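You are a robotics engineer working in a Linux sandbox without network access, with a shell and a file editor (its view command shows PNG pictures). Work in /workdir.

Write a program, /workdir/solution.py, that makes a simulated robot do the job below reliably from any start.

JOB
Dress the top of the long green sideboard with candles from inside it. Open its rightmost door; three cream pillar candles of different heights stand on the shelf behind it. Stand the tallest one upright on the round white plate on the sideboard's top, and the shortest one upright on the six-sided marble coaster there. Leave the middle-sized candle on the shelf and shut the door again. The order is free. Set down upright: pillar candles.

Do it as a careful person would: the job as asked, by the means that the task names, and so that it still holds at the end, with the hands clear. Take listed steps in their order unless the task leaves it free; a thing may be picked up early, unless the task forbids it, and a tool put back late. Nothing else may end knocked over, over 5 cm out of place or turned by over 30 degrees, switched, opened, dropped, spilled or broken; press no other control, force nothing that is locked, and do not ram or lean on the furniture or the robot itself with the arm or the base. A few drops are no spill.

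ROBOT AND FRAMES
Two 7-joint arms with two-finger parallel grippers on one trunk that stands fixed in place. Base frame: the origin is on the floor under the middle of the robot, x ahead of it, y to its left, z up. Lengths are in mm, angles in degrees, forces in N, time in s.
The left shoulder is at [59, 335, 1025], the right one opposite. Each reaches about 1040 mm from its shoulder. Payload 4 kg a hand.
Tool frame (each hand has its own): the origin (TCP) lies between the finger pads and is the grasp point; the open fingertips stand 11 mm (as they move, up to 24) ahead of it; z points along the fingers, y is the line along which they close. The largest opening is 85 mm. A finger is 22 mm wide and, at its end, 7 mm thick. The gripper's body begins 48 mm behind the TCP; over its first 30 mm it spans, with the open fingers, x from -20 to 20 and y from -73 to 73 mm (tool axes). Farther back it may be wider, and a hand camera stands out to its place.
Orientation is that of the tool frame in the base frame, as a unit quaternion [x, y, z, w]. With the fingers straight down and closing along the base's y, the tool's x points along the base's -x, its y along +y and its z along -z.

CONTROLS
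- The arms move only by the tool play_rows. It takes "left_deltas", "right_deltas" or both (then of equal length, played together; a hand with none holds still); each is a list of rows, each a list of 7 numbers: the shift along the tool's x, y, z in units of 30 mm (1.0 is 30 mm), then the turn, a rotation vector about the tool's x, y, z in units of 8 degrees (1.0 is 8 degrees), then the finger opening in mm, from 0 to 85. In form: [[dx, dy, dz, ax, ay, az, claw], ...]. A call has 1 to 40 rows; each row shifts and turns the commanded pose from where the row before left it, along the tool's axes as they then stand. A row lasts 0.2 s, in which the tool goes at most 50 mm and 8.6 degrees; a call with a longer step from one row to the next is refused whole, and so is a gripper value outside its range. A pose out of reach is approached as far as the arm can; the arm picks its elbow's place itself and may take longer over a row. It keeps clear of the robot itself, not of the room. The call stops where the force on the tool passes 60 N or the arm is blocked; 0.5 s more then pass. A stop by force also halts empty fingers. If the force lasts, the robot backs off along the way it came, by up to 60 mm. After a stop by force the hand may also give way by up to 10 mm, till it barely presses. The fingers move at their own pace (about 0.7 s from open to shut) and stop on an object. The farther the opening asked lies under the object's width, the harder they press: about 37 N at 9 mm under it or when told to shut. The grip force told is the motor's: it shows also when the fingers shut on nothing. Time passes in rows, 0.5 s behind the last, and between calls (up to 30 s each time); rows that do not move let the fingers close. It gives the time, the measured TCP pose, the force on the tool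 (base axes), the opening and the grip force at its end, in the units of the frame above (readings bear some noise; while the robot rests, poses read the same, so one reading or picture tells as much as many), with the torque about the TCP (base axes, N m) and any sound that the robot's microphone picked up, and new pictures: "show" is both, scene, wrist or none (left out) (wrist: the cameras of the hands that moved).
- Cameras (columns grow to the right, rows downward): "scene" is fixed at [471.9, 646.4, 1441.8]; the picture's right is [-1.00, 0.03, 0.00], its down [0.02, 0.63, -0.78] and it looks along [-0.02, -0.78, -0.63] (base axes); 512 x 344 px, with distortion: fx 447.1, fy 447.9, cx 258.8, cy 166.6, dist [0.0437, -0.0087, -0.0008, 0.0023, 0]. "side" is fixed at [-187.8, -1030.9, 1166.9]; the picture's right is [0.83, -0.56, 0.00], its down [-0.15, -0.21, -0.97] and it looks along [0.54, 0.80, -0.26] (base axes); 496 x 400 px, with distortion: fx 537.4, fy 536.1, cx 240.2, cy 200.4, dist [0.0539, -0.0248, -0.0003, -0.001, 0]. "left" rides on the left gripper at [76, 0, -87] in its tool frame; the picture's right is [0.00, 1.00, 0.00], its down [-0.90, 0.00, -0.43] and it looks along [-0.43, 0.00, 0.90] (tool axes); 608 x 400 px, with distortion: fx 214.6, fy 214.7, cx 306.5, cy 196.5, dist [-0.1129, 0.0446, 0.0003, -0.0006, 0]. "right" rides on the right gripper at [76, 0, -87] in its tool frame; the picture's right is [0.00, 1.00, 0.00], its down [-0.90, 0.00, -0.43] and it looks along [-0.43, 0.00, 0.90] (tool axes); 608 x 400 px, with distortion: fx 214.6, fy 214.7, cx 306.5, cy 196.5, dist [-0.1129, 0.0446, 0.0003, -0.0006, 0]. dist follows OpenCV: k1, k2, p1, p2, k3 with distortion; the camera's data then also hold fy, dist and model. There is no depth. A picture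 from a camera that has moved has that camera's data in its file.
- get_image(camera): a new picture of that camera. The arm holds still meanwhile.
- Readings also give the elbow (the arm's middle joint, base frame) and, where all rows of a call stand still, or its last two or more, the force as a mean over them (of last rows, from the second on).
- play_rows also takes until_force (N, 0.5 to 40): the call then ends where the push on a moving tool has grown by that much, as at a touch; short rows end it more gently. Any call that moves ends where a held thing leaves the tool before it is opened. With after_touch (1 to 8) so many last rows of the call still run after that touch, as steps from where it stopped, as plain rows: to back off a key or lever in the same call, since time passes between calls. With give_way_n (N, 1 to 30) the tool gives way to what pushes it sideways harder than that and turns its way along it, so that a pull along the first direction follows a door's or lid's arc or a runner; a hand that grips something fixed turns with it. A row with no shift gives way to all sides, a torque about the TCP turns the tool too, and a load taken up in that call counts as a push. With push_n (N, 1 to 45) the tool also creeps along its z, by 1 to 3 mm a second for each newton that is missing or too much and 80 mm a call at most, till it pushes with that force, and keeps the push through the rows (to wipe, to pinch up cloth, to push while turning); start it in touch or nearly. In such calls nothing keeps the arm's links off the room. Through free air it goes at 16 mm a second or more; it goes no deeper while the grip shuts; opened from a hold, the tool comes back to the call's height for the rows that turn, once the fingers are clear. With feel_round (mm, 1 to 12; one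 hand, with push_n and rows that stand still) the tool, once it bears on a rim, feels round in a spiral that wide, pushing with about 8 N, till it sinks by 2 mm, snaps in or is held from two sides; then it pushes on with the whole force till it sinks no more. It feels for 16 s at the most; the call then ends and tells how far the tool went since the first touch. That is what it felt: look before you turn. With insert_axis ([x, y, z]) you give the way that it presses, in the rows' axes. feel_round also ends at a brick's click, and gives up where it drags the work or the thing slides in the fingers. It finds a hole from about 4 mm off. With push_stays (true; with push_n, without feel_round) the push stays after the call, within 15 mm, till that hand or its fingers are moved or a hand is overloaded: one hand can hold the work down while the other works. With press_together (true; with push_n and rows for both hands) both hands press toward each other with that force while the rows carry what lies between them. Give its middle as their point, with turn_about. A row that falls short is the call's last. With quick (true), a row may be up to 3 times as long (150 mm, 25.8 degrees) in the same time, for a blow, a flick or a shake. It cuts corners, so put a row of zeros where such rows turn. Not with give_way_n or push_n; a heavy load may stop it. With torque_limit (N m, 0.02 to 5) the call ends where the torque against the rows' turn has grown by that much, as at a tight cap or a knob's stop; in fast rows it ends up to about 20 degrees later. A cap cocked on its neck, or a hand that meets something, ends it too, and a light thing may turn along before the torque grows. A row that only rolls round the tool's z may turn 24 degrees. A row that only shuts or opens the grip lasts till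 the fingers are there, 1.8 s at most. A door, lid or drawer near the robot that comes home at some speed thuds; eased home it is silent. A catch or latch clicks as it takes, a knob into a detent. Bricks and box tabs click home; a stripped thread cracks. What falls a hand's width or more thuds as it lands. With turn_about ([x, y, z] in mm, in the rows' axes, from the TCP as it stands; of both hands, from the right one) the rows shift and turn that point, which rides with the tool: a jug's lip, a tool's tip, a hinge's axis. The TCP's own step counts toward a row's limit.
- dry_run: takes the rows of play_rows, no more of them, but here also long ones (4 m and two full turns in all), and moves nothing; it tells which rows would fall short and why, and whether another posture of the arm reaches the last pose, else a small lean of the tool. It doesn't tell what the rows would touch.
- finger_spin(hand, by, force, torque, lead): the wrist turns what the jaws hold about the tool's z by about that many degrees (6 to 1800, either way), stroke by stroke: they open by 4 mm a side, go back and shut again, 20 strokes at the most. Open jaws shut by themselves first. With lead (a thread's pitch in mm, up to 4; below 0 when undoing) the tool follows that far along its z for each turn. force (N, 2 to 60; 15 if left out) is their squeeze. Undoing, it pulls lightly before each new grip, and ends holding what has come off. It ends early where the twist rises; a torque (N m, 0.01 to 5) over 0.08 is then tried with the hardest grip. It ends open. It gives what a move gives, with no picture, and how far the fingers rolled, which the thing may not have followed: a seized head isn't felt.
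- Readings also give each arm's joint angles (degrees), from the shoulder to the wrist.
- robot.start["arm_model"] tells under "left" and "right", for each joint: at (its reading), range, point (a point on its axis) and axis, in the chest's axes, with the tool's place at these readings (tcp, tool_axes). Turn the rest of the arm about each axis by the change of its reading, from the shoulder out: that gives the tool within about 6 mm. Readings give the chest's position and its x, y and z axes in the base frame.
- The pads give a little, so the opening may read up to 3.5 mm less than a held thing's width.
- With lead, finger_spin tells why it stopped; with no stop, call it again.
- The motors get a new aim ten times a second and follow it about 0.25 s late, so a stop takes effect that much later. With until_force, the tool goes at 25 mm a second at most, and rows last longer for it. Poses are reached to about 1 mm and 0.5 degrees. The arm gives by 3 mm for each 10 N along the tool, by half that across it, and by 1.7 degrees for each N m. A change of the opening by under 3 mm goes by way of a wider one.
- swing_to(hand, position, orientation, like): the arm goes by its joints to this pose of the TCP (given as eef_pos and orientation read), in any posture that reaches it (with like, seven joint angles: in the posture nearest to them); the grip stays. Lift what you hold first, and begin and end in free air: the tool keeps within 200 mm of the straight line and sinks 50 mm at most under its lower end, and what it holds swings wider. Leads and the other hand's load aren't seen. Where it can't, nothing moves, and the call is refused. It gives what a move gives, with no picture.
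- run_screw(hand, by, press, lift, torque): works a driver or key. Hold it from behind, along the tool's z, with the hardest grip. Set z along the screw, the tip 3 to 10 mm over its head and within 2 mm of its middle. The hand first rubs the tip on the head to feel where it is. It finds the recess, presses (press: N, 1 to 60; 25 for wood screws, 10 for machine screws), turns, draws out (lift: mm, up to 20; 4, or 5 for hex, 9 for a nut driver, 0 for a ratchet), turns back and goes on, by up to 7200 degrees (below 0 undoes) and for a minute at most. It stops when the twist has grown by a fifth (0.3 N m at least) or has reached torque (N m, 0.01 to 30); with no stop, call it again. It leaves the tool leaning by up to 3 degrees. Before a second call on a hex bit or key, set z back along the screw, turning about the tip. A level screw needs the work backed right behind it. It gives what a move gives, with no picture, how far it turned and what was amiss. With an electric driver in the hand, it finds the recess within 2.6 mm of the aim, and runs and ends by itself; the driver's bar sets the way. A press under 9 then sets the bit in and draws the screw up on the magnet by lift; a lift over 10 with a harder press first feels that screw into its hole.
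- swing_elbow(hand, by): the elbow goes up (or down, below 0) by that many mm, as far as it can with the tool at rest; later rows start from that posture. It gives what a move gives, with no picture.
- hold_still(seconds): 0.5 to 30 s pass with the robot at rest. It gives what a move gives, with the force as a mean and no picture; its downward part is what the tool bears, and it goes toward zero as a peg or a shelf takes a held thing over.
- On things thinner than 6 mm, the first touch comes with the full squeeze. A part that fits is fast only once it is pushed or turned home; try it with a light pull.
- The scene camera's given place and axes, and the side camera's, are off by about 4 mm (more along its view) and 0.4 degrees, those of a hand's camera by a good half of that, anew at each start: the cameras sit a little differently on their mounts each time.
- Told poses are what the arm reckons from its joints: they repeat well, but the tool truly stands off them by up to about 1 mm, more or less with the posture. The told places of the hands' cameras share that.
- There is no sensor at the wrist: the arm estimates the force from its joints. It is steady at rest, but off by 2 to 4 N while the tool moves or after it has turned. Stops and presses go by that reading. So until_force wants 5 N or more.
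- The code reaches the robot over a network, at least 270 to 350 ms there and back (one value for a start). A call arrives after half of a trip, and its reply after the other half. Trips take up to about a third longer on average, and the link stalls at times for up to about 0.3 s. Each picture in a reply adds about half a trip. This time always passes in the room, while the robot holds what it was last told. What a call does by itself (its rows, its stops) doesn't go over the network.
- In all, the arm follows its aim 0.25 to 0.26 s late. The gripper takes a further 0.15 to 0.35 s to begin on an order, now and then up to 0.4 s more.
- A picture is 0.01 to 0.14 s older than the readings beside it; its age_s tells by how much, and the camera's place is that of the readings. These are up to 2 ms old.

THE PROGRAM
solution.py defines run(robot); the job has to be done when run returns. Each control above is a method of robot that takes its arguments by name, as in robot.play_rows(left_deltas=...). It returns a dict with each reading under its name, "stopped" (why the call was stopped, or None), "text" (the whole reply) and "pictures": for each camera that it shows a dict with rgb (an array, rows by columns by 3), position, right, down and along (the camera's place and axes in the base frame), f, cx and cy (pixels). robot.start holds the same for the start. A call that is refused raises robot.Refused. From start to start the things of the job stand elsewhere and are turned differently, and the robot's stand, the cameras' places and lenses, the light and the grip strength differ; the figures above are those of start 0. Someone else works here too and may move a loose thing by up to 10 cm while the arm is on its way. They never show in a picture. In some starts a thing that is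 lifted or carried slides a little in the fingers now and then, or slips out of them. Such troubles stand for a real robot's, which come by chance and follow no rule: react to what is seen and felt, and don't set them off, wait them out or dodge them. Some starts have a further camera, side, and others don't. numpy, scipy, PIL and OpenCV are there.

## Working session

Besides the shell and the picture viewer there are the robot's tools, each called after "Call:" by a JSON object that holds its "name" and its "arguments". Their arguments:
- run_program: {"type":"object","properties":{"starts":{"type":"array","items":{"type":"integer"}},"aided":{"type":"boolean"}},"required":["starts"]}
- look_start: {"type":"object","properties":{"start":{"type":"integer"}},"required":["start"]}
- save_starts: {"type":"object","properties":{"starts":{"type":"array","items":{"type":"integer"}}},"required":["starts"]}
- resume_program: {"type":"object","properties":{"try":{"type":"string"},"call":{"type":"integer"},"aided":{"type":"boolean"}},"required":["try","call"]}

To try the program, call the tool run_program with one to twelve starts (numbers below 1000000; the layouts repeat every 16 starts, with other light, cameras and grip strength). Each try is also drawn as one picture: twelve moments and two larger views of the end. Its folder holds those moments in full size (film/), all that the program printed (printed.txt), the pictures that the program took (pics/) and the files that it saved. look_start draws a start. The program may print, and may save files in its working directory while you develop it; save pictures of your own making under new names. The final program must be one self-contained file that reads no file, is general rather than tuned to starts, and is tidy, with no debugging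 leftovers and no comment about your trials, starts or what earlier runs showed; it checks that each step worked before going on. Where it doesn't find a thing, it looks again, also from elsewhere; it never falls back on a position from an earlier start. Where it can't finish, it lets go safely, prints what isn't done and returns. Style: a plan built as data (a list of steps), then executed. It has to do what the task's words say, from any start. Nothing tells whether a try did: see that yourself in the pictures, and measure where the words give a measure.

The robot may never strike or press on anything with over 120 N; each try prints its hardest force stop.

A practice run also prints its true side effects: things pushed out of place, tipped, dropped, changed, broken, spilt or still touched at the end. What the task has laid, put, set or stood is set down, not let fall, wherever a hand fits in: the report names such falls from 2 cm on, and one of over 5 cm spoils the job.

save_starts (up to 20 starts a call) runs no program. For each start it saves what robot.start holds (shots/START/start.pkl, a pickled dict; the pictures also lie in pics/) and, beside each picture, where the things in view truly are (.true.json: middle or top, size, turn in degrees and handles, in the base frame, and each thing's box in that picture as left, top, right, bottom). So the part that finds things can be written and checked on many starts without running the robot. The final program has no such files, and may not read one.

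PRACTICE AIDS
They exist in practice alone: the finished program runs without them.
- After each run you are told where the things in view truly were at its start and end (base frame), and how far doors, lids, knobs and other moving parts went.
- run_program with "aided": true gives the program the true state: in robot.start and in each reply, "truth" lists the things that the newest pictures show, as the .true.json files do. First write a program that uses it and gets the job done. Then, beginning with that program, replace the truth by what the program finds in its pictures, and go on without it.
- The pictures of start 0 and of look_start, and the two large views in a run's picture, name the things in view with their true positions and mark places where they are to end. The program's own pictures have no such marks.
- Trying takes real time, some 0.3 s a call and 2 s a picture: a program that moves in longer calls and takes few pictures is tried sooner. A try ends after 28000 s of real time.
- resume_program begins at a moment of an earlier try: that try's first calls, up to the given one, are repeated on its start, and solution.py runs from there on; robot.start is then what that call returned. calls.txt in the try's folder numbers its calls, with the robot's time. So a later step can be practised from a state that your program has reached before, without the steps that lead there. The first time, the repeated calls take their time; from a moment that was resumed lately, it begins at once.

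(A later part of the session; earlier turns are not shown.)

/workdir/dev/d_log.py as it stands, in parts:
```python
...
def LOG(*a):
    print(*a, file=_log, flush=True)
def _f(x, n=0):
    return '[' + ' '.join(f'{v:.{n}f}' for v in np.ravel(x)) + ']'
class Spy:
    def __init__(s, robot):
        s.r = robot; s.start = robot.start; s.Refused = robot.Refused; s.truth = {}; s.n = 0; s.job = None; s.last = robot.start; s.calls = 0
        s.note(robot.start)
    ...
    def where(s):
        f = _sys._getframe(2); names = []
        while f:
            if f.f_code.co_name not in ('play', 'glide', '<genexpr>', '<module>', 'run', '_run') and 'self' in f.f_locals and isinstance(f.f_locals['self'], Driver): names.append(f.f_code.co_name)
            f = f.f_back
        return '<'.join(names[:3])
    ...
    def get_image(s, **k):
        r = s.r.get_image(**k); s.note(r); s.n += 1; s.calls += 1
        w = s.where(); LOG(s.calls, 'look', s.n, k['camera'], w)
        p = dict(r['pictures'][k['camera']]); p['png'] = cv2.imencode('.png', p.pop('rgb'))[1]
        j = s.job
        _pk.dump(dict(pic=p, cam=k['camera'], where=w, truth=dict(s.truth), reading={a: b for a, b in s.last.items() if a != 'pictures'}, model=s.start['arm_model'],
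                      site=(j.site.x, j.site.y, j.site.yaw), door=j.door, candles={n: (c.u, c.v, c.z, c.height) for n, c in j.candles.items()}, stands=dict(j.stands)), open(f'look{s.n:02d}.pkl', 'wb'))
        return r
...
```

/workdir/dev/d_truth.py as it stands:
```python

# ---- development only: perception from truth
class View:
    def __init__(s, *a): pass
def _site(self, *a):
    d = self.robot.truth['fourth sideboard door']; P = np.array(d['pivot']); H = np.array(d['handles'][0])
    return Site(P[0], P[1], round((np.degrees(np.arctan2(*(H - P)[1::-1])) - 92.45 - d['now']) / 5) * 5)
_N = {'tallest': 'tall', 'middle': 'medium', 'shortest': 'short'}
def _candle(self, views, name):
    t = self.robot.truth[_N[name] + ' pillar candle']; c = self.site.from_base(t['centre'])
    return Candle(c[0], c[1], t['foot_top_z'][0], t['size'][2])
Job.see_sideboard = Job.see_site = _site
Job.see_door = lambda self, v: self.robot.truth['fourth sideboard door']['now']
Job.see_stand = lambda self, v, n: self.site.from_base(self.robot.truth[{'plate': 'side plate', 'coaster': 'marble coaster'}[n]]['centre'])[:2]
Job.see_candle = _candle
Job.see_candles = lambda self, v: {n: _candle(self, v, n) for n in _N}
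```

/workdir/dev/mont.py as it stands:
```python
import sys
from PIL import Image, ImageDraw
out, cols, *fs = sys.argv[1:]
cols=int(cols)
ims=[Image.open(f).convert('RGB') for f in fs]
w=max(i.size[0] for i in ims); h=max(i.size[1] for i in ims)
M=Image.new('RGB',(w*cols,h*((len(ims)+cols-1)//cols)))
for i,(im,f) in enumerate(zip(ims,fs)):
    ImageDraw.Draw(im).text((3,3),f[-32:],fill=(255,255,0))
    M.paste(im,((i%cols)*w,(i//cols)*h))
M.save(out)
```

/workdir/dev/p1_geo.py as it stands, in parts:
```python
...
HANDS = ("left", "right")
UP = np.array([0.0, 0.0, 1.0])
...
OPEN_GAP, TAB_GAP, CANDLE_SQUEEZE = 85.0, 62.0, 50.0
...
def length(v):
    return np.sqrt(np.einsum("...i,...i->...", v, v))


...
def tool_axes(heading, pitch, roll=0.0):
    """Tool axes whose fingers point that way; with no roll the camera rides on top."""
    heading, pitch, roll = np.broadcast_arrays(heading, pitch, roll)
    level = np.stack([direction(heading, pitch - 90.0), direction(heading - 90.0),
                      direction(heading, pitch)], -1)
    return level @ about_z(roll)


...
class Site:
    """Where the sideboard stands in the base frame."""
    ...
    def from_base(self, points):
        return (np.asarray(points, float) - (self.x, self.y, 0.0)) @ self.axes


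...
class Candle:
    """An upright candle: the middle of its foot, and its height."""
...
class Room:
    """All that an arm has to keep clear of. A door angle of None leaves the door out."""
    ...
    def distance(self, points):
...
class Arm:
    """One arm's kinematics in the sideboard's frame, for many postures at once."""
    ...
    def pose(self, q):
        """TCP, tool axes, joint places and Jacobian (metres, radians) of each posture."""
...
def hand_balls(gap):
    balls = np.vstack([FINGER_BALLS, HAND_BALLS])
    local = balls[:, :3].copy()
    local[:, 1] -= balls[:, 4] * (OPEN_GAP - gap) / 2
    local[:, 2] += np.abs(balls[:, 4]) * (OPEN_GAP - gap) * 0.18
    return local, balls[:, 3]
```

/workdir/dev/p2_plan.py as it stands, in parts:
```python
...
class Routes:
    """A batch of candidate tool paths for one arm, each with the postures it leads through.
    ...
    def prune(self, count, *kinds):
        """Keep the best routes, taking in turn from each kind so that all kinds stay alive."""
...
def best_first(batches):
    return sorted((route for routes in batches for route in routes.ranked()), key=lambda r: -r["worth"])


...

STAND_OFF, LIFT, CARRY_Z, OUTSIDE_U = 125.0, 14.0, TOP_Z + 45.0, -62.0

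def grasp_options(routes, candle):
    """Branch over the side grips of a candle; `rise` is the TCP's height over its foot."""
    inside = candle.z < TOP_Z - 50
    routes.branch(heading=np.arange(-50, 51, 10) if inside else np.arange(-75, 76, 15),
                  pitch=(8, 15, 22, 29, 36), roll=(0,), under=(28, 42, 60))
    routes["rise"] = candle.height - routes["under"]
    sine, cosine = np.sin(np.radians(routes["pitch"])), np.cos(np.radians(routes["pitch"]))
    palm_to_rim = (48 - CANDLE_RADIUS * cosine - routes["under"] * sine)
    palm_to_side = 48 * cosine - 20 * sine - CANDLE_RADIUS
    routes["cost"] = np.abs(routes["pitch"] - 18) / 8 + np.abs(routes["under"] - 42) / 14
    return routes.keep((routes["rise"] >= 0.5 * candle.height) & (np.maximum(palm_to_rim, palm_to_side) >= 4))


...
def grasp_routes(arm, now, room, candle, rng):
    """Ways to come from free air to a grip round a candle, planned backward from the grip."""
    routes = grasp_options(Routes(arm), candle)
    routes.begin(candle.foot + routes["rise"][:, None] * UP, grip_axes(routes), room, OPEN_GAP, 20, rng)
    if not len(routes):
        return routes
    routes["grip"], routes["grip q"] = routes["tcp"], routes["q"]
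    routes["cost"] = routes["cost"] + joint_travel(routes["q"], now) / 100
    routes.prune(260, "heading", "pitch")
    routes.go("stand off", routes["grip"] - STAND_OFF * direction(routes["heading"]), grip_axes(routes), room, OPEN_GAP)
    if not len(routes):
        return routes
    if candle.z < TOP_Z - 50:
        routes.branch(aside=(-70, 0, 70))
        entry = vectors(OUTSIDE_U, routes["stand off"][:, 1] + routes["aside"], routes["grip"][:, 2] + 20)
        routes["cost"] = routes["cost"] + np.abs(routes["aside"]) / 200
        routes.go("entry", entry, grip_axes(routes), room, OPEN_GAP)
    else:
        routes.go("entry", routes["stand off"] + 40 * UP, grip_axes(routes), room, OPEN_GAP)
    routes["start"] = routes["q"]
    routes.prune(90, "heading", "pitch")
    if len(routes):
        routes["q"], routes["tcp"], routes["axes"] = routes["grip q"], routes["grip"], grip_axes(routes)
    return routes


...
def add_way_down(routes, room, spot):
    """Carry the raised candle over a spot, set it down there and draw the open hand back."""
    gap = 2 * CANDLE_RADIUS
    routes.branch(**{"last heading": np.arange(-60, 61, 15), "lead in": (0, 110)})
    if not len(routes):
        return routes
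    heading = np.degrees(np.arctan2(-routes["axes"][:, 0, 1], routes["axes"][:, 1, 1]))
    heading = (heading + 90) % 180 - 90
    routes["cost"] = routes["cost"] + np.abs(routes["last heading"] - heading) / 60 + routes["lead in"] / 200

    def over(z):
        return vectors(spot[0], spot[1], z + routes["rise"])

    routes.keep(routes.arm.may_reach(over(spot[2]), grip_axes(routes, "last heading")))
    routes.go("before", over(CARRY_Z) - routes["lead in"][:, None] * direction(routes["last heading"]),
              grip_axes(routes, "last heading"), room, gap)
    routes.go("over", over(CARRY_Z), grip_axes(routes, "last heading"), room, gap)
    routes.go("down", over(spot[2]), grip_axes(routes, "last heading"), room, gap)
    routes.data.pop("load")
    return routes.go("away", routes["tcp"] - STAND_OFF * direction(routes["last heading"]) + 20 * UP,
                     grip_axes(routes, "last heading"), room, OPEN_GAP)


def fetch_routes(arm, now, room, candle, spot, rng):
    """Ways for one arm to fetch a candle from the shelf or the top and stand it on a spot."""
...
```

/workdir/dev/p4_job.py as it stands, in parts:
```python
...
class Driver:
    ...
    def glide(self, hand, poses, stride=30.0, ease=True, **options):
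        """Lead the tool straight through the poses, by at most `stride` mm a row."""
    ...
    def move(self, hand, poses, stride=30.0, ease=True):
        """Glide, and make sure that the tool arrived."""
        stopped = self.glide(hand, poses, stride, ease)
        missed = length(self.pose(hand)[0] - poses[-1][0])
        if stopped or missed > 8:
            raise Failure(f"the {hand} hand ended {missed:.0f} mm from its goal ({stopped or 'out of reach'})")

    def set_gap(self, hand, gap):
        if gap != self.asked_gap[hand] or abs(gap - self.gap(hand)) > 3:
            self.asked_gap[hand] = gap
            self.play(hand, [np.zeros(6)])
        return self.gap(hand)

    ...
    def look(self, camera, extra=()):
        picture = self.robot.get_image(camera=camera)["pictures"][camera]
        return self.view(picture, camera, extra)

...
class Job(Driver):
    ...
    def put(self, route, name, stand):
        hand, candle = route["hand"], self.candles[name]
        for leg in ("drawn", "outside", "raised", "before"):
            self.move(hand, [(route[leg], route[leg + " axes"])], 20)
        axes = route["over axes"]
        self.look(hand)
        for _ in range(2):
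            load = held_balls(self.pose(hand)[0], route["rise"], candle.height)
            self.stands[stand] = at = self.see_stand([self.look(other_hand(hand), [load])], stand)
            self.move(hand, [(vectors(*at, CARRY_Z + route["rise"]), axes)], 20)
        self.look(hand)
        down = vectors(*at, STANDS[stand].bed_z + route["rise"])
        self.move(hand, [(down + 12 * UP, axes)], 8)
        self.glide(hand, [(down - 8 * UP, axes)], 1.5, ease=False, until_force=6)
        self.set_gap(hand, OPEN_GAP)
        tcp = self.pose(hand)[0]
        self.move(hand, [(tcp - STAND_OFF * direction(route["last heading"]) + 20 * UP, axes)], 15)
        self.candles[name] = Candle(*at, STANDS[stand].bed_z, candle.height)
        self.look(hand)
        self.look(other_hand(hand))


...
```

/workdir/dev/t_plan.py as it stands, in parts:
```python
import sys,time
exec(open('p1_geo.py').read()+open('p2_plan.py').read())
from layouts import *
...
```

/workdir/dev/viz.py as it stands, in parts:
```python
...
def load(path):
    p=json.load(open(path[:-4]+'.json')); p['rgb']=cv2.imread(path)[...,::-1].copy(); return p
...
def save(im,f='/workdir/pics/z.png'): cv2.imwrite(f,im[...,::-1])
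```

View /tmp/m.png

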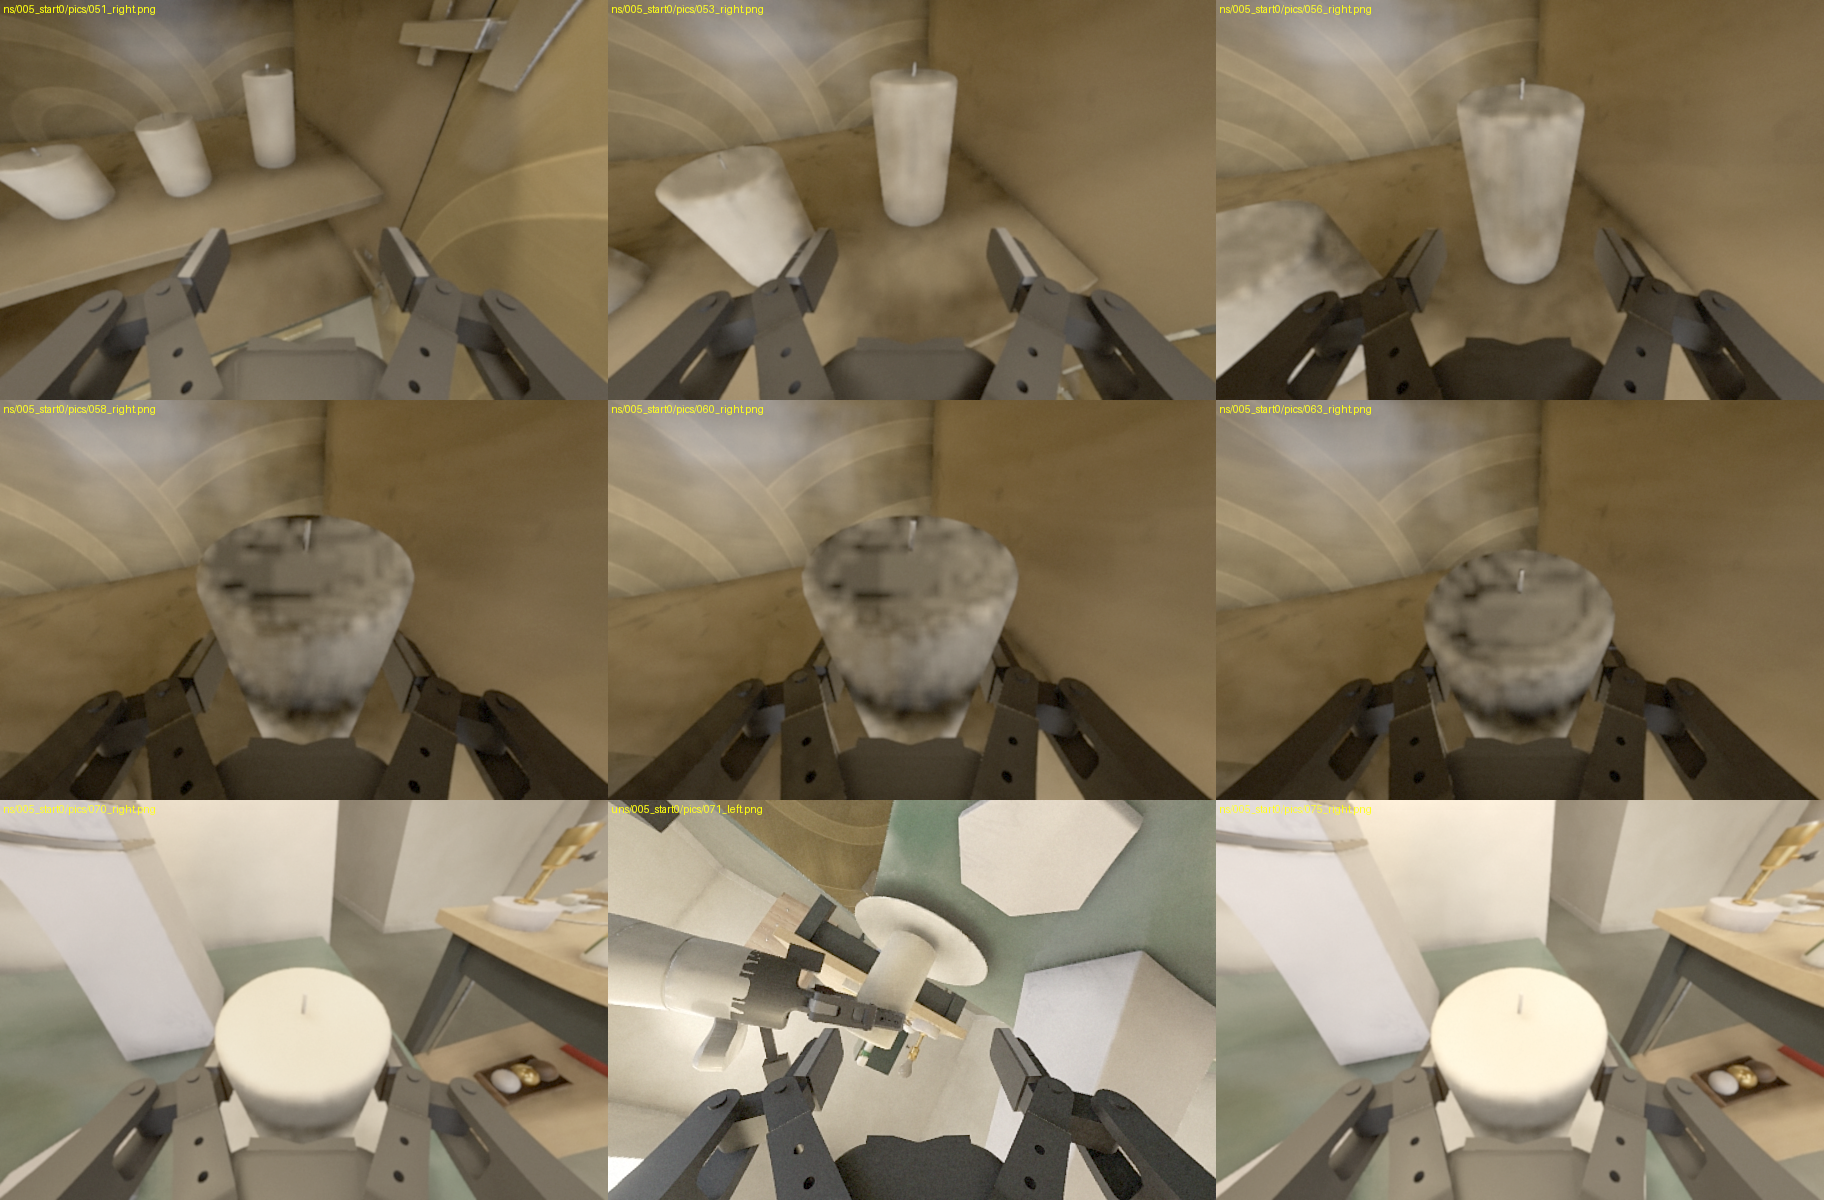

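```bash
cd /workdir; python3 dev/mont.py /tmp/m.png 3 runs/005_start0/pics/036_left.png runs/003_start0/pics/020_left.png runs/003_start0/pics/023_left.png runs/004_start4/pics/0[12][0-9]_left.png $(ls runs/005_start9/pics/*left.png | tail -1); python3 - <<'E'
from PIL import Image
import numpy as np
im=np.array(Image.open('/tmp/m.png'))/255.
Image.fromarray((255*im**.6).astype(np.uint8)).save('/tmp/m.png')
E
```

```text
Traceback (most recent call last):
  File "/workdir/dev/mont.py", line 5, in <module>
    ims=[Image.open(f).convert('RGB') for f in fs]
         ~~~~~~~~~~^^^
FileNotFoundError: [Errno 2] No such file or directory: 'runs/003_start0/pics/020_left.png'
```

View /tmp/m.png

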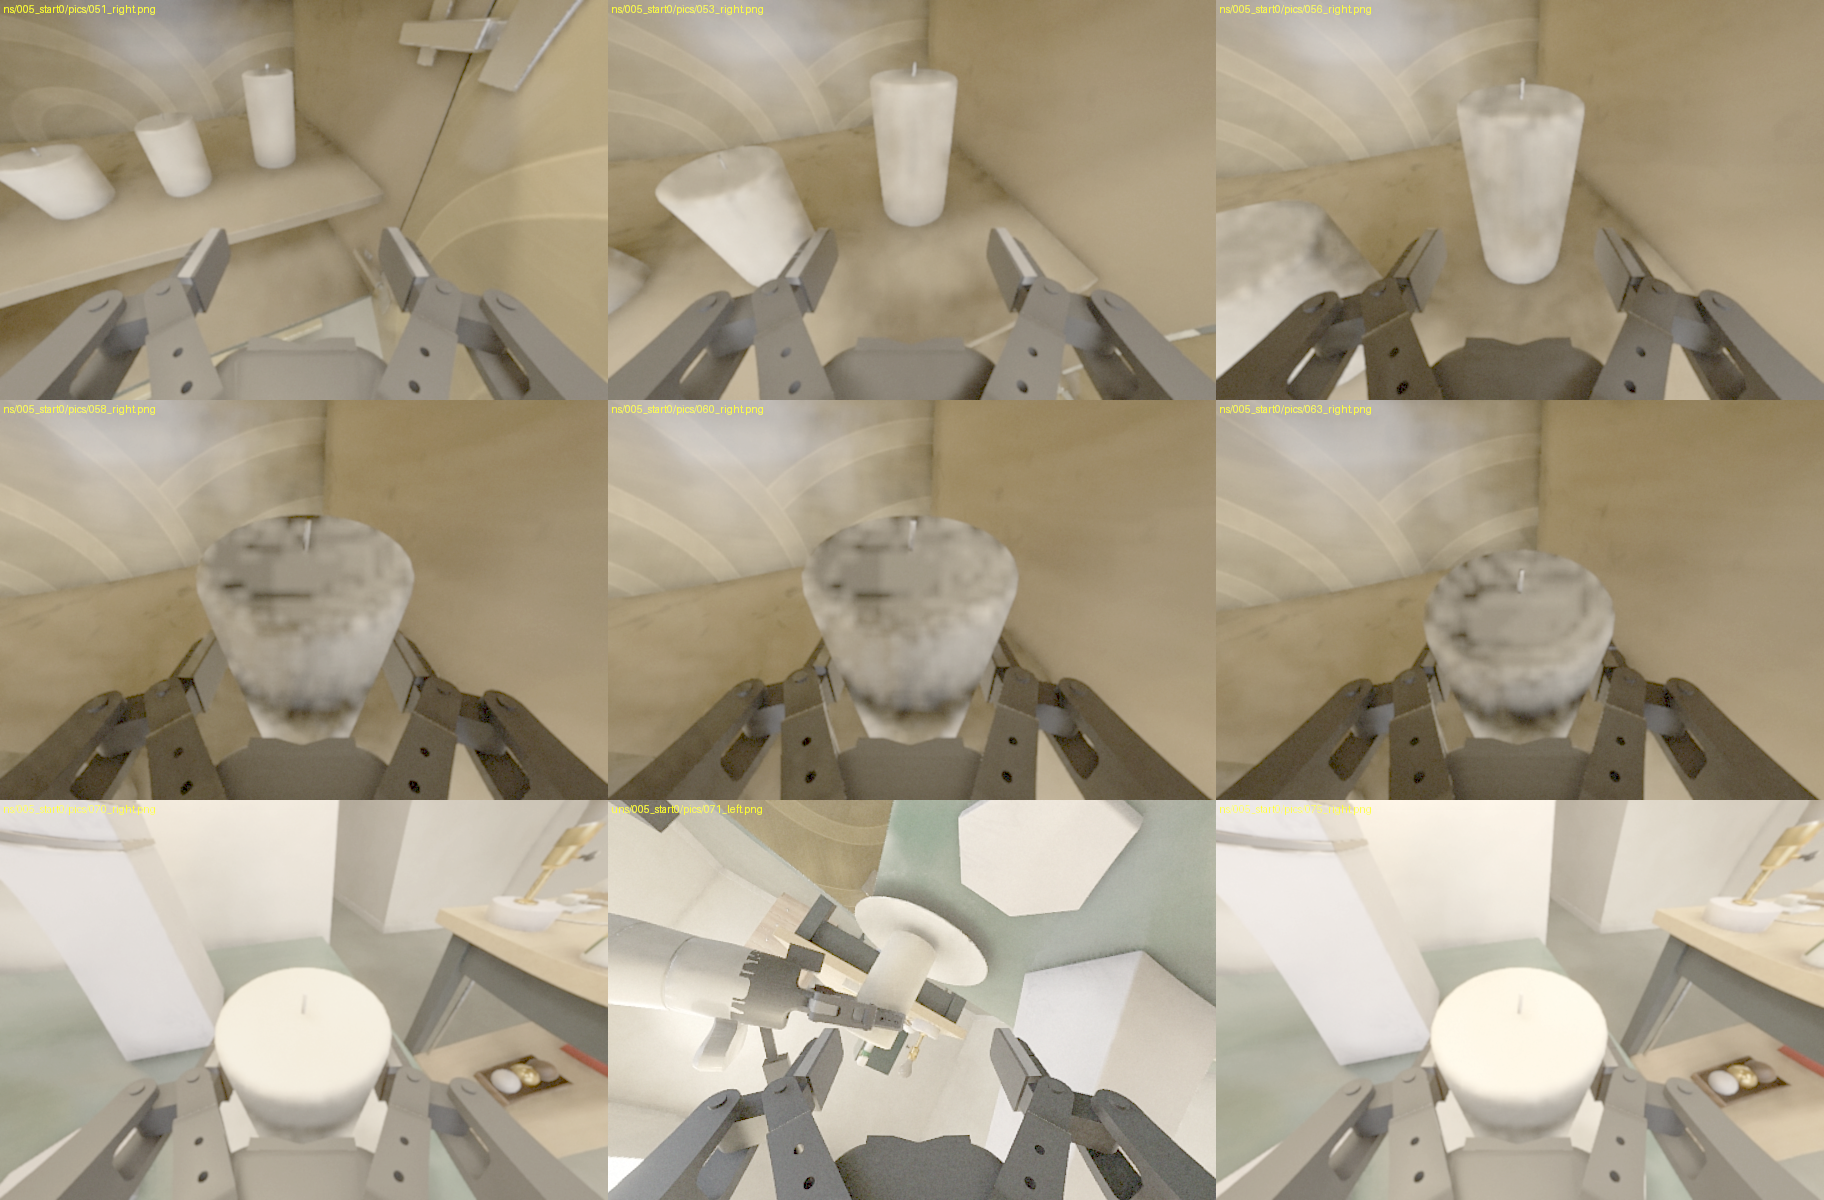

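```bash
cd /workdir/dev; export OMP_NUM_THREADS=1 OPENBLAS_NUM_THREADS=1; cat > t9.py <<'E'
import sys,time,pickle
src=open('p1_geo.py').read()+open('p2_plan.py').read()
for a in sys.argv[1:]:
    x,y=a.split('=>'); assert x in src,x; src=src.replace(x,y)
exec(src)
np.set_printoptions(precision=0,suppress=True,linewidth=200)
st=pickle.load(open(f'../shots/9/start.pkl','rb')); site=Site(469,-468,-45)
arm=Arm(st,'right',site); rng=np.random.default_rng(0)
tall=Candle(213,190,475,140);short=Candle(213,385,475,75);mid=Candle(187,280,475,100)
go=Routes.go
def g(self,name,*a):
    n=len(self); r=go(self,name,*a); print(name,n,len(self),self['margin'].max() if len(self) else '',end=' | '); return r
Routes.go=g
for c,o,spot in((tall,short,(148,75)),(short,tall,(102,326))):
    room=Room(site,73,(o.post,mid.post,(148,75,100,760,780)))
    r=best_first([fetch_routes(arm,arm.home,room,c,np.r_[spot,768],rng)])
    print()
    for x in r[:3]: print(c.height,' '.join(f"{k}={x[k]:.0f}" for k in('margin','heading','pitch','roll','under','shift','swerve','last heading'))+str(x['grip q']))
E
python3 t9.py; python3 t9.py 'roll=(0,)=>roll=(0,180)';  python3 t9.py 'under=(28, 42, 60)=>under=(20,28,35, 42, 60)' 'np.arange(-50, 51, 10)=>np.arange(-50,51,5)'
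```

```text
stand off 36 6 2.519706718275647 | entry 18 6 2.519706718275647 | lifted 6 0  | drawn 0 0  | outside 0 0  | raised 0 0  | 

stand off 137 35 9.767613330840872 | entry 105 35 9.767613330840872 | lifted 35 14 9.767613330840872 | drawn 28 28 9.767613330840872 | outside 420 170 9.767613330840872 | raised 170 133 9.767613330840872 | before 900 536 9.767613330840872 | over 536 536 9.767613330840872 | down 536 536 9.767613330840872 | away 536 466 9.767613330840872 | 
140 margin=10 heading=0 pitch=15 roll=180 under=28 shift=60 swerve=0 last heading=0[ 29. 103.  37.  71.  97.  39.  -3.]
140 margin=10 heading=0 pitch=15 roll=180 under=28 shift=60 swerve=0 last heading=0[ 29. 103.  37.  71.  97.  39.  -3.]
140 margin=10 heading=0 pitch=15 roll=180 under=28 shift=0 swerve=-25 last heading=-30[ 29. 103.  37.  71.  97.  39.  -3.]

stand off 230 90 4.111948721175054 | entry 270 122 4.111948721175054 | lifted 90 0  | drawn 0 0  | outside 0 0  | raised 0 0  | 
```

```bash
cd /workdir/dev; export OMP_NUM_THREADS=1 OPENBLAS_NUM_THREADS=1; cat > t9b.py <<'E'
import sys,time,pickle
exec(open('p1_geo.py').read()+open('p2_plan.py').read())
np.set_printoptions(precision=1,suppress=True,linewidth=200)
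d=pickle.load(open('/workdir/runs/005_start9/look05.pkl','rb')); site=Site(469,-468,-45)
for n,t in d['truth'].items():
    if 'candle' in n: print(n,site.from_base(t['centre']))
st=pickle.load(open(f'../shots/9/start.pkl','rb'))
arm=Arm(st,'right',site); print(arm.span,arm.wrist_back,arm.shoulder,arm.low,arm.high)
c=site.from_base(d['truth']['short pillar candle']['centre']); m=site.from_base(d['truth']['medium pillar candle']['centre'])
room=Room(site,73,(Candle(m[0],m[1],475,100).post,))
local,r=hand_balls(85)
for under in (18,28):
  print('under',under)
  for p in range(14,40,4):
    row=[]
    for h in range(-15,40,5):
        ax=tool_axes(h,p); tcp=np.array([c[0],c[1],550-under])
        g=room.distance(tcp+local@ax.T)-r
        row.append('%4.0f/%4.0f(%2d)'%(arm.span-length(tcp-arm.wrist_back*ax[:,2]-arm.shoulder),g.min(),g.argmin()))
    print(p,' '.join(row))
E
python3 t9b.py; ls ../runs/005_start9/pics | grep png
```

```text
tall pillar candle [212.8 190.2 545. ]
short pillar candle [212.8 385.4 512. ]
medium pillar candle [187.4 279.3 525. ]
735.1595422896107 309.5004038769578 [-381.4 -192.8 1024.8] [-175. -126. -175.    2. -175. -117. -175.] [175. 126. 175. 145. 175. 117. 175.]
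under 18
14 -100/   4(32)  -78/   9(15)  -57/   3(15)  -36/  -2(15)  -17/  -6(15)    0/ -10(11)   16/ -16(16)   29/ -22(16)   41/ -26(16)   50/ -29(16)   56/ -35(18)
18  -91/   3(32)  -69/   8(15)  -48/   2(15)  -28/  -3(15)   -9/  -7(15)    8/ -10(16)   24/ -16(16)   38/ -22(16)   49/ -26(16)   58/ -28(16)   64/ -34(18)
22  -82/   2(32)  -61/   7(15)  -40/   2(15)  -20/  -3(15)   -2/  -7(15)   15/ -11(16)   31/ -17(16)   44/ -22(16)   55/ -26(16)   64/ -28(18)   70/ -28(18)
26  -75/   2(32)  -54/   6(15)  -34/   1(15)  -14/  -3(15)    4/  -6(15)   20/ -11(16)   35/ -17(16)   48/ -22(16)   59/ -25(16)   68/ -26(16)   74/ -24(16)
30  -69/  -3(33)  -48/   5(15)  -28/   0(15)  -10/  -4(15)    8/  -6(15)   24/ -12(16)   38/ -17(16)   51/ -21(16)   62/ -24(16)   70/ -24(16)   76/ -26(33)
34  -63/ -13(33)  -44/  -9(32)  -25/  -8(32)   -7/  -7(32)   10/  -8(32)   26/ -12(16)   39/ -17(16)   51/ -21(16)   62/ -28(33)   70/ -37(33)   75/ -46(33)
38  -59/ -27(33)  -41/ -25(32)  -22/ -25(32)   -5/ -25(32)   11/ -25(32)   25/ -25(32)   39/ -27(33)   50/ -33(33)   60/ -41(33)   67/ -51(33)   73/ -62(33)
under 28
14 -105/   4(32)  -83/   7(24)  -62/   3(15)  -42/  -2(15)  -23/  -6(15)   -6/ -10(11)   10/ -16(16)   23/ -22(16)   35/ -26(16)   44/ -29(16)   50/ -35(18)
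18  -95/   3(32)  -74/   8(15)  -53/   2(15)  -33/  -3(15)  -14/  -7(15)    3/ -10(16)   18/ -16(16)   32/ -22(16)   43/ -26(16)   52/ -28(16)   58/ -36(18)
22  -87/   2(32)  -66/   7(15)  -45/   2(15)  -25/  -3(15)   -7/  -7(15)   10/ -11(16)   25/ -17(16)   38/ -22(16)   50/ -26(16)   58/ -28(18)   65/ -36(18)
26  -79/   2(32)  -58/   6(15)  -38/   1(15)  -19/  -3(15)   -1/  -6(15)   15/ -11(16)   30/ -17(16)   43/ -22(16)   54/ -25(16)   63/ -29(18)   69/ -32(18)
30  -73/  -3(33)  -53/   5(15)  -33/   0(15)  -14/  -4(15)    3/  -6(15)   19/ -12(16)   33/ -17(16)   46/ -21(16)   56/ -24(16)   65/ -27(18)   71/ -27(18)
34  -67/ -10(33)  -48/  -5(33)  -29/  -3(33)  -11/  -4(15)    6/  -6(11)   21/ -12(16)   35/ -17(16)   47/ -21(16)   57/ -23(33)   65/ -31(33)   70/ -37(33)
38  -63/ -26(33)  -44/ -22(33)  -27/ -19(33)   -9/ -18(33)    6/ -19(33)   21/ -22(33)   34/ -26(33)   46/ -33(33)   55/ -41(33)   63/ -50(33)   68/ -56(33)
000_left.png
000_right.png
000_scene.png
000_side.png
003_left.png
007_left.png
025_left.png
028_right.png
033_left.png
```

```bash
cd /workdir/dev; python3 - <<'E'
import re
s=open('p2_plan.py').read()
s=s.replace("TOP_Z + 45.0","TOP_Z + 65.0").replace("roll=(0,), under","roll=(0, 180), under")
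s=s.replace("""np.abs(routes["under"] - 42) / 14
""","""np.abs(routes["under"] - 42) / 14 + routes["roll"] / 30
""").replace('routes.prune(260, "heading", "pitch")','routes.prune(260, "heading", "pitch", "roll")')
open('p2_plan.py','w').write(s)
s=open('p4_job.py').read()
s=s.replace("""            self.move(hand, [(route[leg], route[leg + " axes"])], 20)
        axes = route["over axes"]
        self.look(hand)
""","""            self.move(hand, [(route[leg], route[leg + " axes"])], 20)
            self.look(hand)
        axes = route["over axes"]
""")
s=s.replace("""        self.move(hand, [(down + 12 * UP, axes)], 8)
        self.glide(hand, [(down - 8 * UP, axes)], 1.5, ease=False, until_force=6)
        self.set_gap(hand, OPEN_GAP)
""","""        self.glide(hand, [(down - 8 * UP, axes)], 2.5, ease=False, until_force=8)
        self.look(hand)
        self.set_gap(hand, OPEN_GAP)
        self.look(hand)
""")
open('p4_job.py','w').write(s)
s=open('d_log.py').read()
s=s.replace("""        w = s.where(); LOG(s.calls, 'look', s.n, k['camera'], w)
""","""        w = s.where(); j = s.job; ex = []
        for t in r.get('truth', []) or []:
            if any(x in t['name'] for x in ('candle', 'plate', 'coaster')):
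                c = j.site.from_base(t['centre']); old = s.seen.get(t['name']); s.seen[t['name']] = c
                near = [h for h in HANDS if length(j.pose(h)[0] - c) < 90 and 'candle' in t['name']]
                if near: ex.append(f"{t['name'][:5]}-tcp{_f(c - j.pose(near[0])[0])} tilt{t.get('tilt')} z{t['foot_top_z'][0]:.0f}")
                elif old is not None and length(old - c) > 3: ex.append(f"MOVED {t['name']} {_f(old)}->{_f(c)} tilt{t.get('tilt')}")
        LOG(s.calls, 'look', s.n, k['camera'], w, *ex)
""").replace("s.calls = 0","s.calls = 0; s.seen = {}")
open('d_log.py','w').write(s)
E
cat p1_geo.py p2_plan.py p4_job.py d_truth.py d_log.py > ../solution.py; python3 -c "import ast;ast.parse(open('../solution.py').read())"
```

```text
(no output)
```

Call:
{"name": "run_program", "arguments": {"starts": [0,1,2,3,4,5,6,7], "aided": true}}

```text
start 0: the program ran to its end; ended at 100 s after 40 calls; force stops 0; side effects: pillar is still touched; picture: runs/006_start0/film.png
truly, at the start (base frame, mm): fourth sideboard door middle [667.0, -53.0, 484.0], turned to 0.0 degrees (shut 0.0, open 108.0); side plate middle [755.0, -154.0, 770.0], turned -175.0 degrees; marble coaster middle [767.0, 28.0, 764.0], turned -86.0 degrees; bowl price tag middle [889.0, 248.0, 862.0], turned to -0.0 degrees (shut -2.0, open 150.0)
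truly, at the end (base frame, mm): fourth sideboard door middle [434.0, -208.0, 484.0], turned to 69.1 degrees (shut 0.0, open 108.0); tall pillar candle middle [833.0, -255.0, 545.0], turned -94.0 degrees; side plate middle [755.0, -154.0, 770.0], turned -175.0 degrees; short pillar candle middle [855.0, 124.0, 512.0], turned -114.0 degrees; marble coaster middle [767.0, 28.0, 764.0], turned -86.0 degrees; right marble lamp middle [935.0, -20.0, 1143.0], turned -90.0 degrees; medium pillar candle middle [850.0, -20.0, 525.0], turned -90.0 degrees; right lamp price tag middle [878.0, -20.0, 1151.0], turned to -0.0 degrees (shut -2.0, open 150.0); bowl price tag middle [889.0, 248.0, 862.0], turned to -0.0 degrees (shut -2.0, open 150.0); right marble lamp cord middle [1144.0, -54.0, 428.0]
truly, parts that move: fourth sideboard door turns from 0 (shut) to 108 (open) degrees: 0 at the start, 0 to 69.1 on the way, 69.1 at the end; bowl price tag turns from -2 (shut) to 150 (open) degrees: -0 at the start, -0 to -0 on the way, -0 at the end; right lamp price tag turns from -2 (shut) to 150 (open) degrees: -0 at the start, -0 to -0 on the way, -0 at the end; third sideboard door turns from 0 (shut) to 100 (open) degrees: 0 at the start, 0 to 0 on the way, 0 at the end; painting price tag turns from -2 (shut) to 150 (open) degrees: 0 at the start, 0 to 0 on the way, 0 at the end
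Not done: stand the tallest candle on the plate the right hand ended 20 mm from its goal (out of reach)

start 1: the program ran to its end; ended at 98 s after 37 calls; force stops 0; side effects: pillar was pushed out of place; picture: runs/006_start1/film.png
truly, at the start (base frame, mm): fourth sideboard door middle [667.0, 47.0, 484.0], turned to 0.0 degrees (shut 0.0, open 108.0); side plate middle [849.0, -124.0, 770.0], turned -93.0 degrees; marble coaster middle [805.0, 233.0, 764.0], turned -27.0 degrees; bowl price tag middle [889.0, 348.0, 862.0], turned to -0.0 degrees (shut -2.0, open 150.0); right lamp price tag middle [878.0, 80.0, 1151.0], turned to -0.0 degrees (shut -2.0, open 150.0)
truly, at the end (base frame, mm): fourth sideboard door middle [434.0, -108.0, 484.0], turned to 69.0 degrees (shut 0.0, open 108.0); tall pillar candle middle [929.0, -46.0, 545.0], turned 159.0 degrees; side plate middle [849.0, -124.0, 770.0], turned -93.0 degrees; short pillar candle middle [874.0, 226.0, 512.0], turned -137.0 degrees; marble coaster middle [805.0, 233.0, 764.0], turned -27.0 degrees; medium pillar candle middle [895.0, 99.0, 525.0], turned -54.0 degrees; right marble lamp cord middle [1144.0, 46.0, 428.0]; furniture polish spray middle [850.0, -620.0, 935.0], turned 90.0 degrees; right marble lamp middle [935.0, 80.0, 1143.0], turned -90.0 degrees; right lamp price tag middle [878.0, 80.0, 1151.0], turned to -0.0 degrees (shut -2.0, open 150.0)
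truly, parts that move: fourth sideboard door turns from 0 (shut) to 108 (open) degrees: 0 at the start, 0 to 69.1 on the way, 69 at the end; bowl price tag turns from -2 (shut) to 150 (open) degrees: -0 at the start, -0 to -0 on the way, -0 at the end; right lamp price tag turns from -2 (shut) to 150 (open) degrees: -0 at the start, -0 to -0 on the way, -0 at the end; third sideboard door turns from 0 (shut) to 100 (open) degrees: 0 at the start, 0 to 0 on the way, 0 at the end; right marble lamp knob turns from 0 (shut) to 90 (open) degrees: 90 at the start, 90 to 90 on the way, 90 at the end
Not done: stand the tallest candle on the plate the left hand ended 27 mm from its goal (out of reach)

start 2: the program ran to its end; ended at 248 s after 118 calls; force stops 0; side effects: none; picture: runs/006_start2/film.png
truly, at the start (base frame, mm): fourth sideboard door middle [667.0, -3.0, 484.0], turned to 0.0 degrees (shut 0.0, open 108.0); side plate middle [770.0, -150.0, 770.0], turned -90.0 degrees; marble coaster middle [872.0, 221.0, 764.0], turned -66.0 degrees; right lamp price tag middle [878.0, 30.0, 1151.0], turned to -0.0 degrees (shut -2.0, open 150.0)
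truly, at the end (base frame, mm): fourth sideboard door middle [666.0, -3.0, 484.0], turned to 0.2 degrees (shut 0.0, open 108.0); tall pillar candle middle [769.0, -150.0, 836.0], turned 55.0 degrees; side plate middle [770.0, -150.0, 770.0], turned -90.0 degrees; short pillar candle middle [874.0, 222.0, 805.0], turned 115.0 degrees; marble coaster middle [872.0, 221.0, 764.0], turned -66.0 degrees; bowl price tag middle [889.0, 298.0, 862.0], turned to -0.0 degrees (shut -2.0, open 150.0); right lamp price tag middle [878.0, 30.0, 1151.0], turned to -0.0 degrees (shut -2.0, open 150.0); right marble lamp middle [935.0, 30.0, 1143.0], turned -90.0 degrees; third sideboard door middle [667.0, 513.0, 484.0], turned to 0.0 degrees (shut 0.0, open 100.0)
truly, parts that move: fourth sideboard door turns from 0 (shut) to 108 (open) degrees: 0 at the start, 0 to 69.1 on the way, 0.2 at the end; right lamp price tag turns from -2 (shut) to 150 (open) degrees: -0 at the start, -0 to -0 on the way, -0 at the end; bowl price tag turns from -2 (shut) to 150 (open) degrees: -0 at the start, -0 to -0 on the way, -0 at the end; third sideboard door turns from 0 (shut) to 100 (open) degrees: 0 at the start, 0 to 0 on the way, 0 at the end; right marble lamp knob turns from 0 (shut) to 90 (open) degrees: 90 at the start, 90 to 90 on the way, 90 at the end; painting price tag turns from -2 (shut) to 150 (open) degrees: 0 at the start, 0 to 0 on the way, 0 at the end

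start 3: the program ran to its end; ended at 259 s after 119 calls; force stops 0; side effects: none; picture: runs/006_start3/film.png
truly, at the start (base frame, mm): fourth sideboard door middle [667.0, -53.0, 484.0], turned to 0.0 degrees (shut 0.0, open 108.0); side plate middle [770.0, -200.0, 770.0], turned -90.0 degrees; marble coaster middle [779.0, -20.0, 764.0], turned -29.0 degrees; bowl price tag middle [889.0, 248.0, 862.0], turned to -0.0 degrees (shut -2.0, open 150.0)
truly, at the end (base frame, mm): fourth sideboard door middle [666.0, -53.0, 484.0], turned to 0.2 degrees (shut 0.0, open 108.0); tall pillar candle middle [769.0, -200.0, 836.0], turned 20.0 degrees; side plate middle [770.0, -200.0, 770.0], turned -90.0 degrees; short pillar candle middle [780.0, -20.0, 805.0], turned -171.0 degrees; marble coaster middle [779.0, -20.0, 764.0], turned -29.0 degrees; bowl price tag middle [889.0, 248.0, 862.0], turned to -0.0 degrees (shut -2.0, open 150.0); right marble lamp middle [935.0, -20.0, 1143.0], turned -90.0 degrees; furniture polish spray middle [850.0, -720.0, 935.0], turned 90.0 degrees; third sideboard door middle [667.0, 463.0, 484.0], turned to 0.0 degrees (shut 0.0, open 100.0)
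truly, parts that move: fourth sideboard door turns from 0 (shut) to 108 (open) degrees: 0 at the start, 0 to 68.8 on the way, 0.2 at the end; bowl price tag turns from -2 (shut) to 150 (open) degrees: -0 at the start, -0 to -0 on the way, -0 at the end; right lamp price tag turns from -2 (shut) to 150 (open) degrees: -0 at the start, -0 to -0 on the way, -0 at the end; third sideboard door turns from 0 (shut) to 100 (open) degrees: 0 at the start, 0 to 0 on the way, 0 at the end; right marble lamp knob turns from 0 (shut) to 90 (open) degrees: 90 at the start, 90 to 90 on the way, 90 at the end; furniture polish spray trigger turns from 0 (shut) to 20 (open) degrees: -0 at the start, -0 to -0 on the way, -0 at the end; painting price tag turns from -2 (shut) to 150 (open) degrees: 0 at the start, 0 to 0 on the way, 0 at the end

start 4: the program ran to its end; ended at 243 s after 113 calls; force stops 0; side effects: none; picture: runs/006_start4/film.png
truly, at the start (base frame, mm): fourth sideboard door middle [580.0, 80.0, 484.0], turned to 0.0 degrees (shut 0.0, open 108.0); side plate middle [757.0, 49.0, 770.0], turned -45.0 degrees; marble coaster middle [571.0, 196.0, 764.0], turned -99.0 degrees; right lamp price tag middle [705.0, 253.0, 1151.0], turned to -0.0 degrees (shut -2.0, open 150.0); bowl price tag middle [524.0, 451.0, 862.0], turned to -0.0 degrees (shut -2.0, open 150.0); right marble lamp middle [746.0, 293.0, 1143.0], turned -45.0 degrees; right marble lamp knob middle [722.0, 269.0, 1288.0], turned to 90.0 degrees (shut 0.0, open 90.0); right lampshade middle [746.0, 293.0, 1400.0], turned -45.0 degrees
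truly, at the end (base frame, mm): fourth sideboard door middle [580.0, 80.0, 484.0], turned to -0.0 degrees (shut 0.0, open 108.0); tall pillar candle middle [756.0, 48.0, 836.0], turned -69.0 degrees; side plate middle [757.0, 49.0, 770.0], turned -45.0 degrees; short pillar candle middle [573.0, 197.0, 805.0], turned -126.0 degrees; marble coaster middle [571.0, 196.0, 764.0], turned -99.0 degrees; bowl price tag middle [524.0, 451.0, 862.0], turned to -0.0 degrees (shut -2.0, open 150.0); right marble lamp middle [746.0, 293.0, 1143.0], turned -45.0 degrees; third sideboard door middle [214.0, 445.0, 484.0], turned to 0.0 degrees (shut 0.0, open 100.0); right lamp price tag middle [705.0, 253.0, 1151.0], turned to -0.0 degrees (shut -2.0, open 150.0)
truly, parts that move: fourth sideboard door turns from 0 (shut) to 108 (open) degrees: 0 at the start, 0 to 78 on the way, -0 at the end; right lamp price tag turns from -2 (shut) to 150 (open) degrees: -0 at the start, -0 to -0 on the way, -0 at the end; bowl price tag turns from -2 (shut) to 150 (open) degrees: -0 at the start, -0 to -0 on the way, -0 at the end; right marble lamp knob turns from 0 (shut) to 90 (open) degrees: 90 at the start, 90 to 90 on the way, 90 at the end; third sideboard door turns from 0 (shut) to 100 (open) degrees: 0 at the start, 0 to 0 on the way, 0 at the end; painting price tag turns from -2 (shut) to 150 (open) degrees: 0 at the start, 0 to 0 on the way, 0 at the end

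start 5: the program ran to its end; ended at 92 s after 36 calls; force stops 0; side effects: pillar was pushed out of place; pillar is still touched; picture: runs/006_start5/film.png
truly, at the start (base frame, mm): fourth sideboard door middle [580.0, 80.0, 484.0], turned to 0.0 degrees (shut 0.0, open 108.0); side plate middle [757.0, 49.0, 770.0], turned -45.0 degrees; marble coaster middle [583.0, 163.0, 764.0], turned 12.0 degrees; right lamp price tag middle [705.0, 253.0, 1151.0], turned to -0.0 degrees (shut -2.0, open 150.0); bowl price tag middle [524.0, 451.0, 862.0], turned to -0.0 degrees (shut -2.0, open 150.0); right marble lamp middle [746.0, 293.0, 1143.0], turned -45.0 degrees
truly, at the end (base frame, mm): fourth sideboard door middle [543.0, -228.0, 484.0], turned to 78.0 degrees (shut 0.0, open 108.0); tall pillar candle middle [827.0, 251.0, 545.0], turned -119.0 degrees; side plate middle [757.0, 49.0, 770.0], turned -45.0 degrees; marble coaster middle [583.0, 163.0, 764.0], turned 12.0 degrees; medium pillar candle middle [686.0, 287.0, 525.0], turned -10.0 degrees; right marble lamp cord middle [918.0, 417.0, 428.0]; polishing sponge middle [1085.0, -385.0, 816.0]
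truly, parts that move: fourth sideboard door turns from 0 (shut) to 108 (open) degrees: 0 at the start, 0 to 78 on the way, 78 at the end; right lamp price tag turns from -2 (shut) to 150 (open) degrees: -0 at the start, -0 to -0 on the way, -0 at the end; bowl price tag turns from -2 (shut) to 150 (open) degrees: -0 at the start, -0 to -0 on the way, -0 at the end; third sideboard door turns from 0 (shut) to 100 (open) degrees: 0 at the start, 0 to 0 on the way, 0 at the end
Not done: stand the tallest candle on the plate no candle

start 6: the program ran to its end; ended at 97 s after 34 calls; force stops 0; side effects: none; picture: runs/006_start6/film.png
truly, at the start (base frame, mm): fourth sideboard door middle [650.0, 80.0, 484.0], turned to 0.0 degrees (shut 0.0, open 108.0); side plate middle [747.0, 102.0, 770.0], turned -43.0 degrees; marble coaster middle [715.0, 396.0, 764.0], turned 162.0 degrees; bowl price tag middle [594.0, 451.0, 862.0], turned to -0.0 degrees (shut -2.0, open 150.0); right marble lamp middle [817.0, 294.0, 1143.0], turned -45.0 degrees; right lamp price tag middle [776.0, 253.0, 1151.0], turned to -0.0 degrees (shut -2.0, open 150.0); onyx bowl middle [392.0, 671.0, 866.0], turned -45.0 degrees; painting price tag middle [862.0, 570.0, 846.0], turned to 0.0 degrees (shut -2.0, open 150.0)
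truly, at the end (base frame, mm): fourth sideboard door middle [645.0, -268.0, 484.0], turned to 90.0 degrees (shut 0.0, open 108.0); tall pillar candle middle [921.0, 88.0, 545.0], turned -21.0 degrees; side plate middle [747.0, 102.0, 770.0], turned -43.0 degrees; short pillar candle middle [630.0, 329.0, 512.0], turned -142.0 degrees; marble coaster middle [715.0, 396.0, 764.0], turned 162.0 degrees; medium pillar candle middle [757.0, 234.0, 525.0], turned -45.0 degrees; right marble lamp cord middle [988.0, 418.0, 428.0]
truly, parts that move: fourth sideboard door turns from 0 (shut) to 108 (open) degrees: 0 at the start, 0 to 90 on the way, 90 at the end; bowl price tag turns from -2 (shut) to 150 (open) degrees: -0 at the start, -0 to -0 on the way, -0 at the end; right lamp price tag turns from -2 (shut) to 150 (open) degrees: -0 at the start, -0 to -0 on the way, -0 at the end; painting price tag turns from -2 (shut) to 150 (open) degrees: 0 at the start, 0 to 0 on the way, 0 at the end; third sideboard door turns from 0 (shut) to 100 (open) degrees: 0 at the start, 0 to 0 on the way, 0 at the end
Not done: stand the tallest candle on the plate the left hand ended 27 mm from its goal (out of reach)

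start 7: the program ran to its end; ended at 253 s after 114 calls; force stops 0; side effects: none; picture: runs/006_start7/film.png
truly, at the start (base frame, mm): fourth sideboard door middle [650.0, 80.0, 484.0], turned to 0.0 degrees (shut 0.0, open 108.0); side plate middle [843.0, 54.0, 770.0], turned 126.0 degrees; marble coaster middle [665.0, 370.0, 764.0], turned 24.0 degrees; bowl price tag middle [595.0, 451.0, 862.0], turned to -0.0 degrees (shut -2.0, open 150.0); right lamp price tag middle [776.0, 253.0, 1151.0], turned to -0.0 degrees (shut -2.0, open 150.0); right marble lamp middle [817.0, 293.0, 1143.0], turned -45.0 degrees; right marble lamp knob middle [793.0, 269.0, 1288.0], turned to 90.0 degrees (shut 0.0, open 90.0)
truly, at the end (base frame, mm): fourth sideboard door middle [650.0, 80.0, 484.0], turned to 0.0 degrees (shut 0.0, open 108.0); tall pillar candle middle [844.0, 56.0, 836.0], turned 54.0 degrees; side plate middle [843.0, 54.0, 770.0], turned 125.0 degrees; short pillar candle middle [666.0, 373.0, 805.0], turned -38.0 degrees; marble coaster middle [665.0, 370.0, 764.0], turned 24.0 degrees; bowl price tag middle [595.0, 451.0, 862.0], turned to -0.0 degrees (shut -2.0, open 150.0); right lamp price tag middle [776.0, 253.0, 1151.0], turned to -0.0 degrees (shut -2.0, open 150.0); right marble lamp middle [817.0, 293.0, 1143.0], turned -45.0 degrees; onyx bowl middle [392.0, 671.0, 866.0], turned -45.0 degrees; right marble lamp knob middle [793.0, 269.0, 1288.0], turned to 90.0 degrees (shut 0.0, open 90.0); third sideboard door middle [285.0, 445.0, 484.0], turned to 0.0 degrees (shut 0.0, open 100.0)
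truly, parts that move: fourth sideboard door turns from 0 (shut) to 108 (open) degrees: 0 at the start, 0 to 89.5 on the way, 0 at the end; bowl price tag turns from -2 (shut) to 150 (open) degrees: -0 at the start, -0 to -0 on the way, -0 at the end; right lamp price tag turns from -2 (shut) to 150 (open) degrees: -0 at the start, -0 to -0 on the way, -0 at the end; right marble lamp knob turns from 0 (shut) to 90 (open) degrees: 90 at the start, 90 to 90 on the way, 90 at the end; painting price tag turns from -2 (shut) to 150 (open) degrees: 0 at the start, 0 to 0 on the way, 0 at the end; third sideboard door turns from 0 (shut) to 100 (open) degrees: 0 at the start, 0 to 0 on the way, 0 at the end
```

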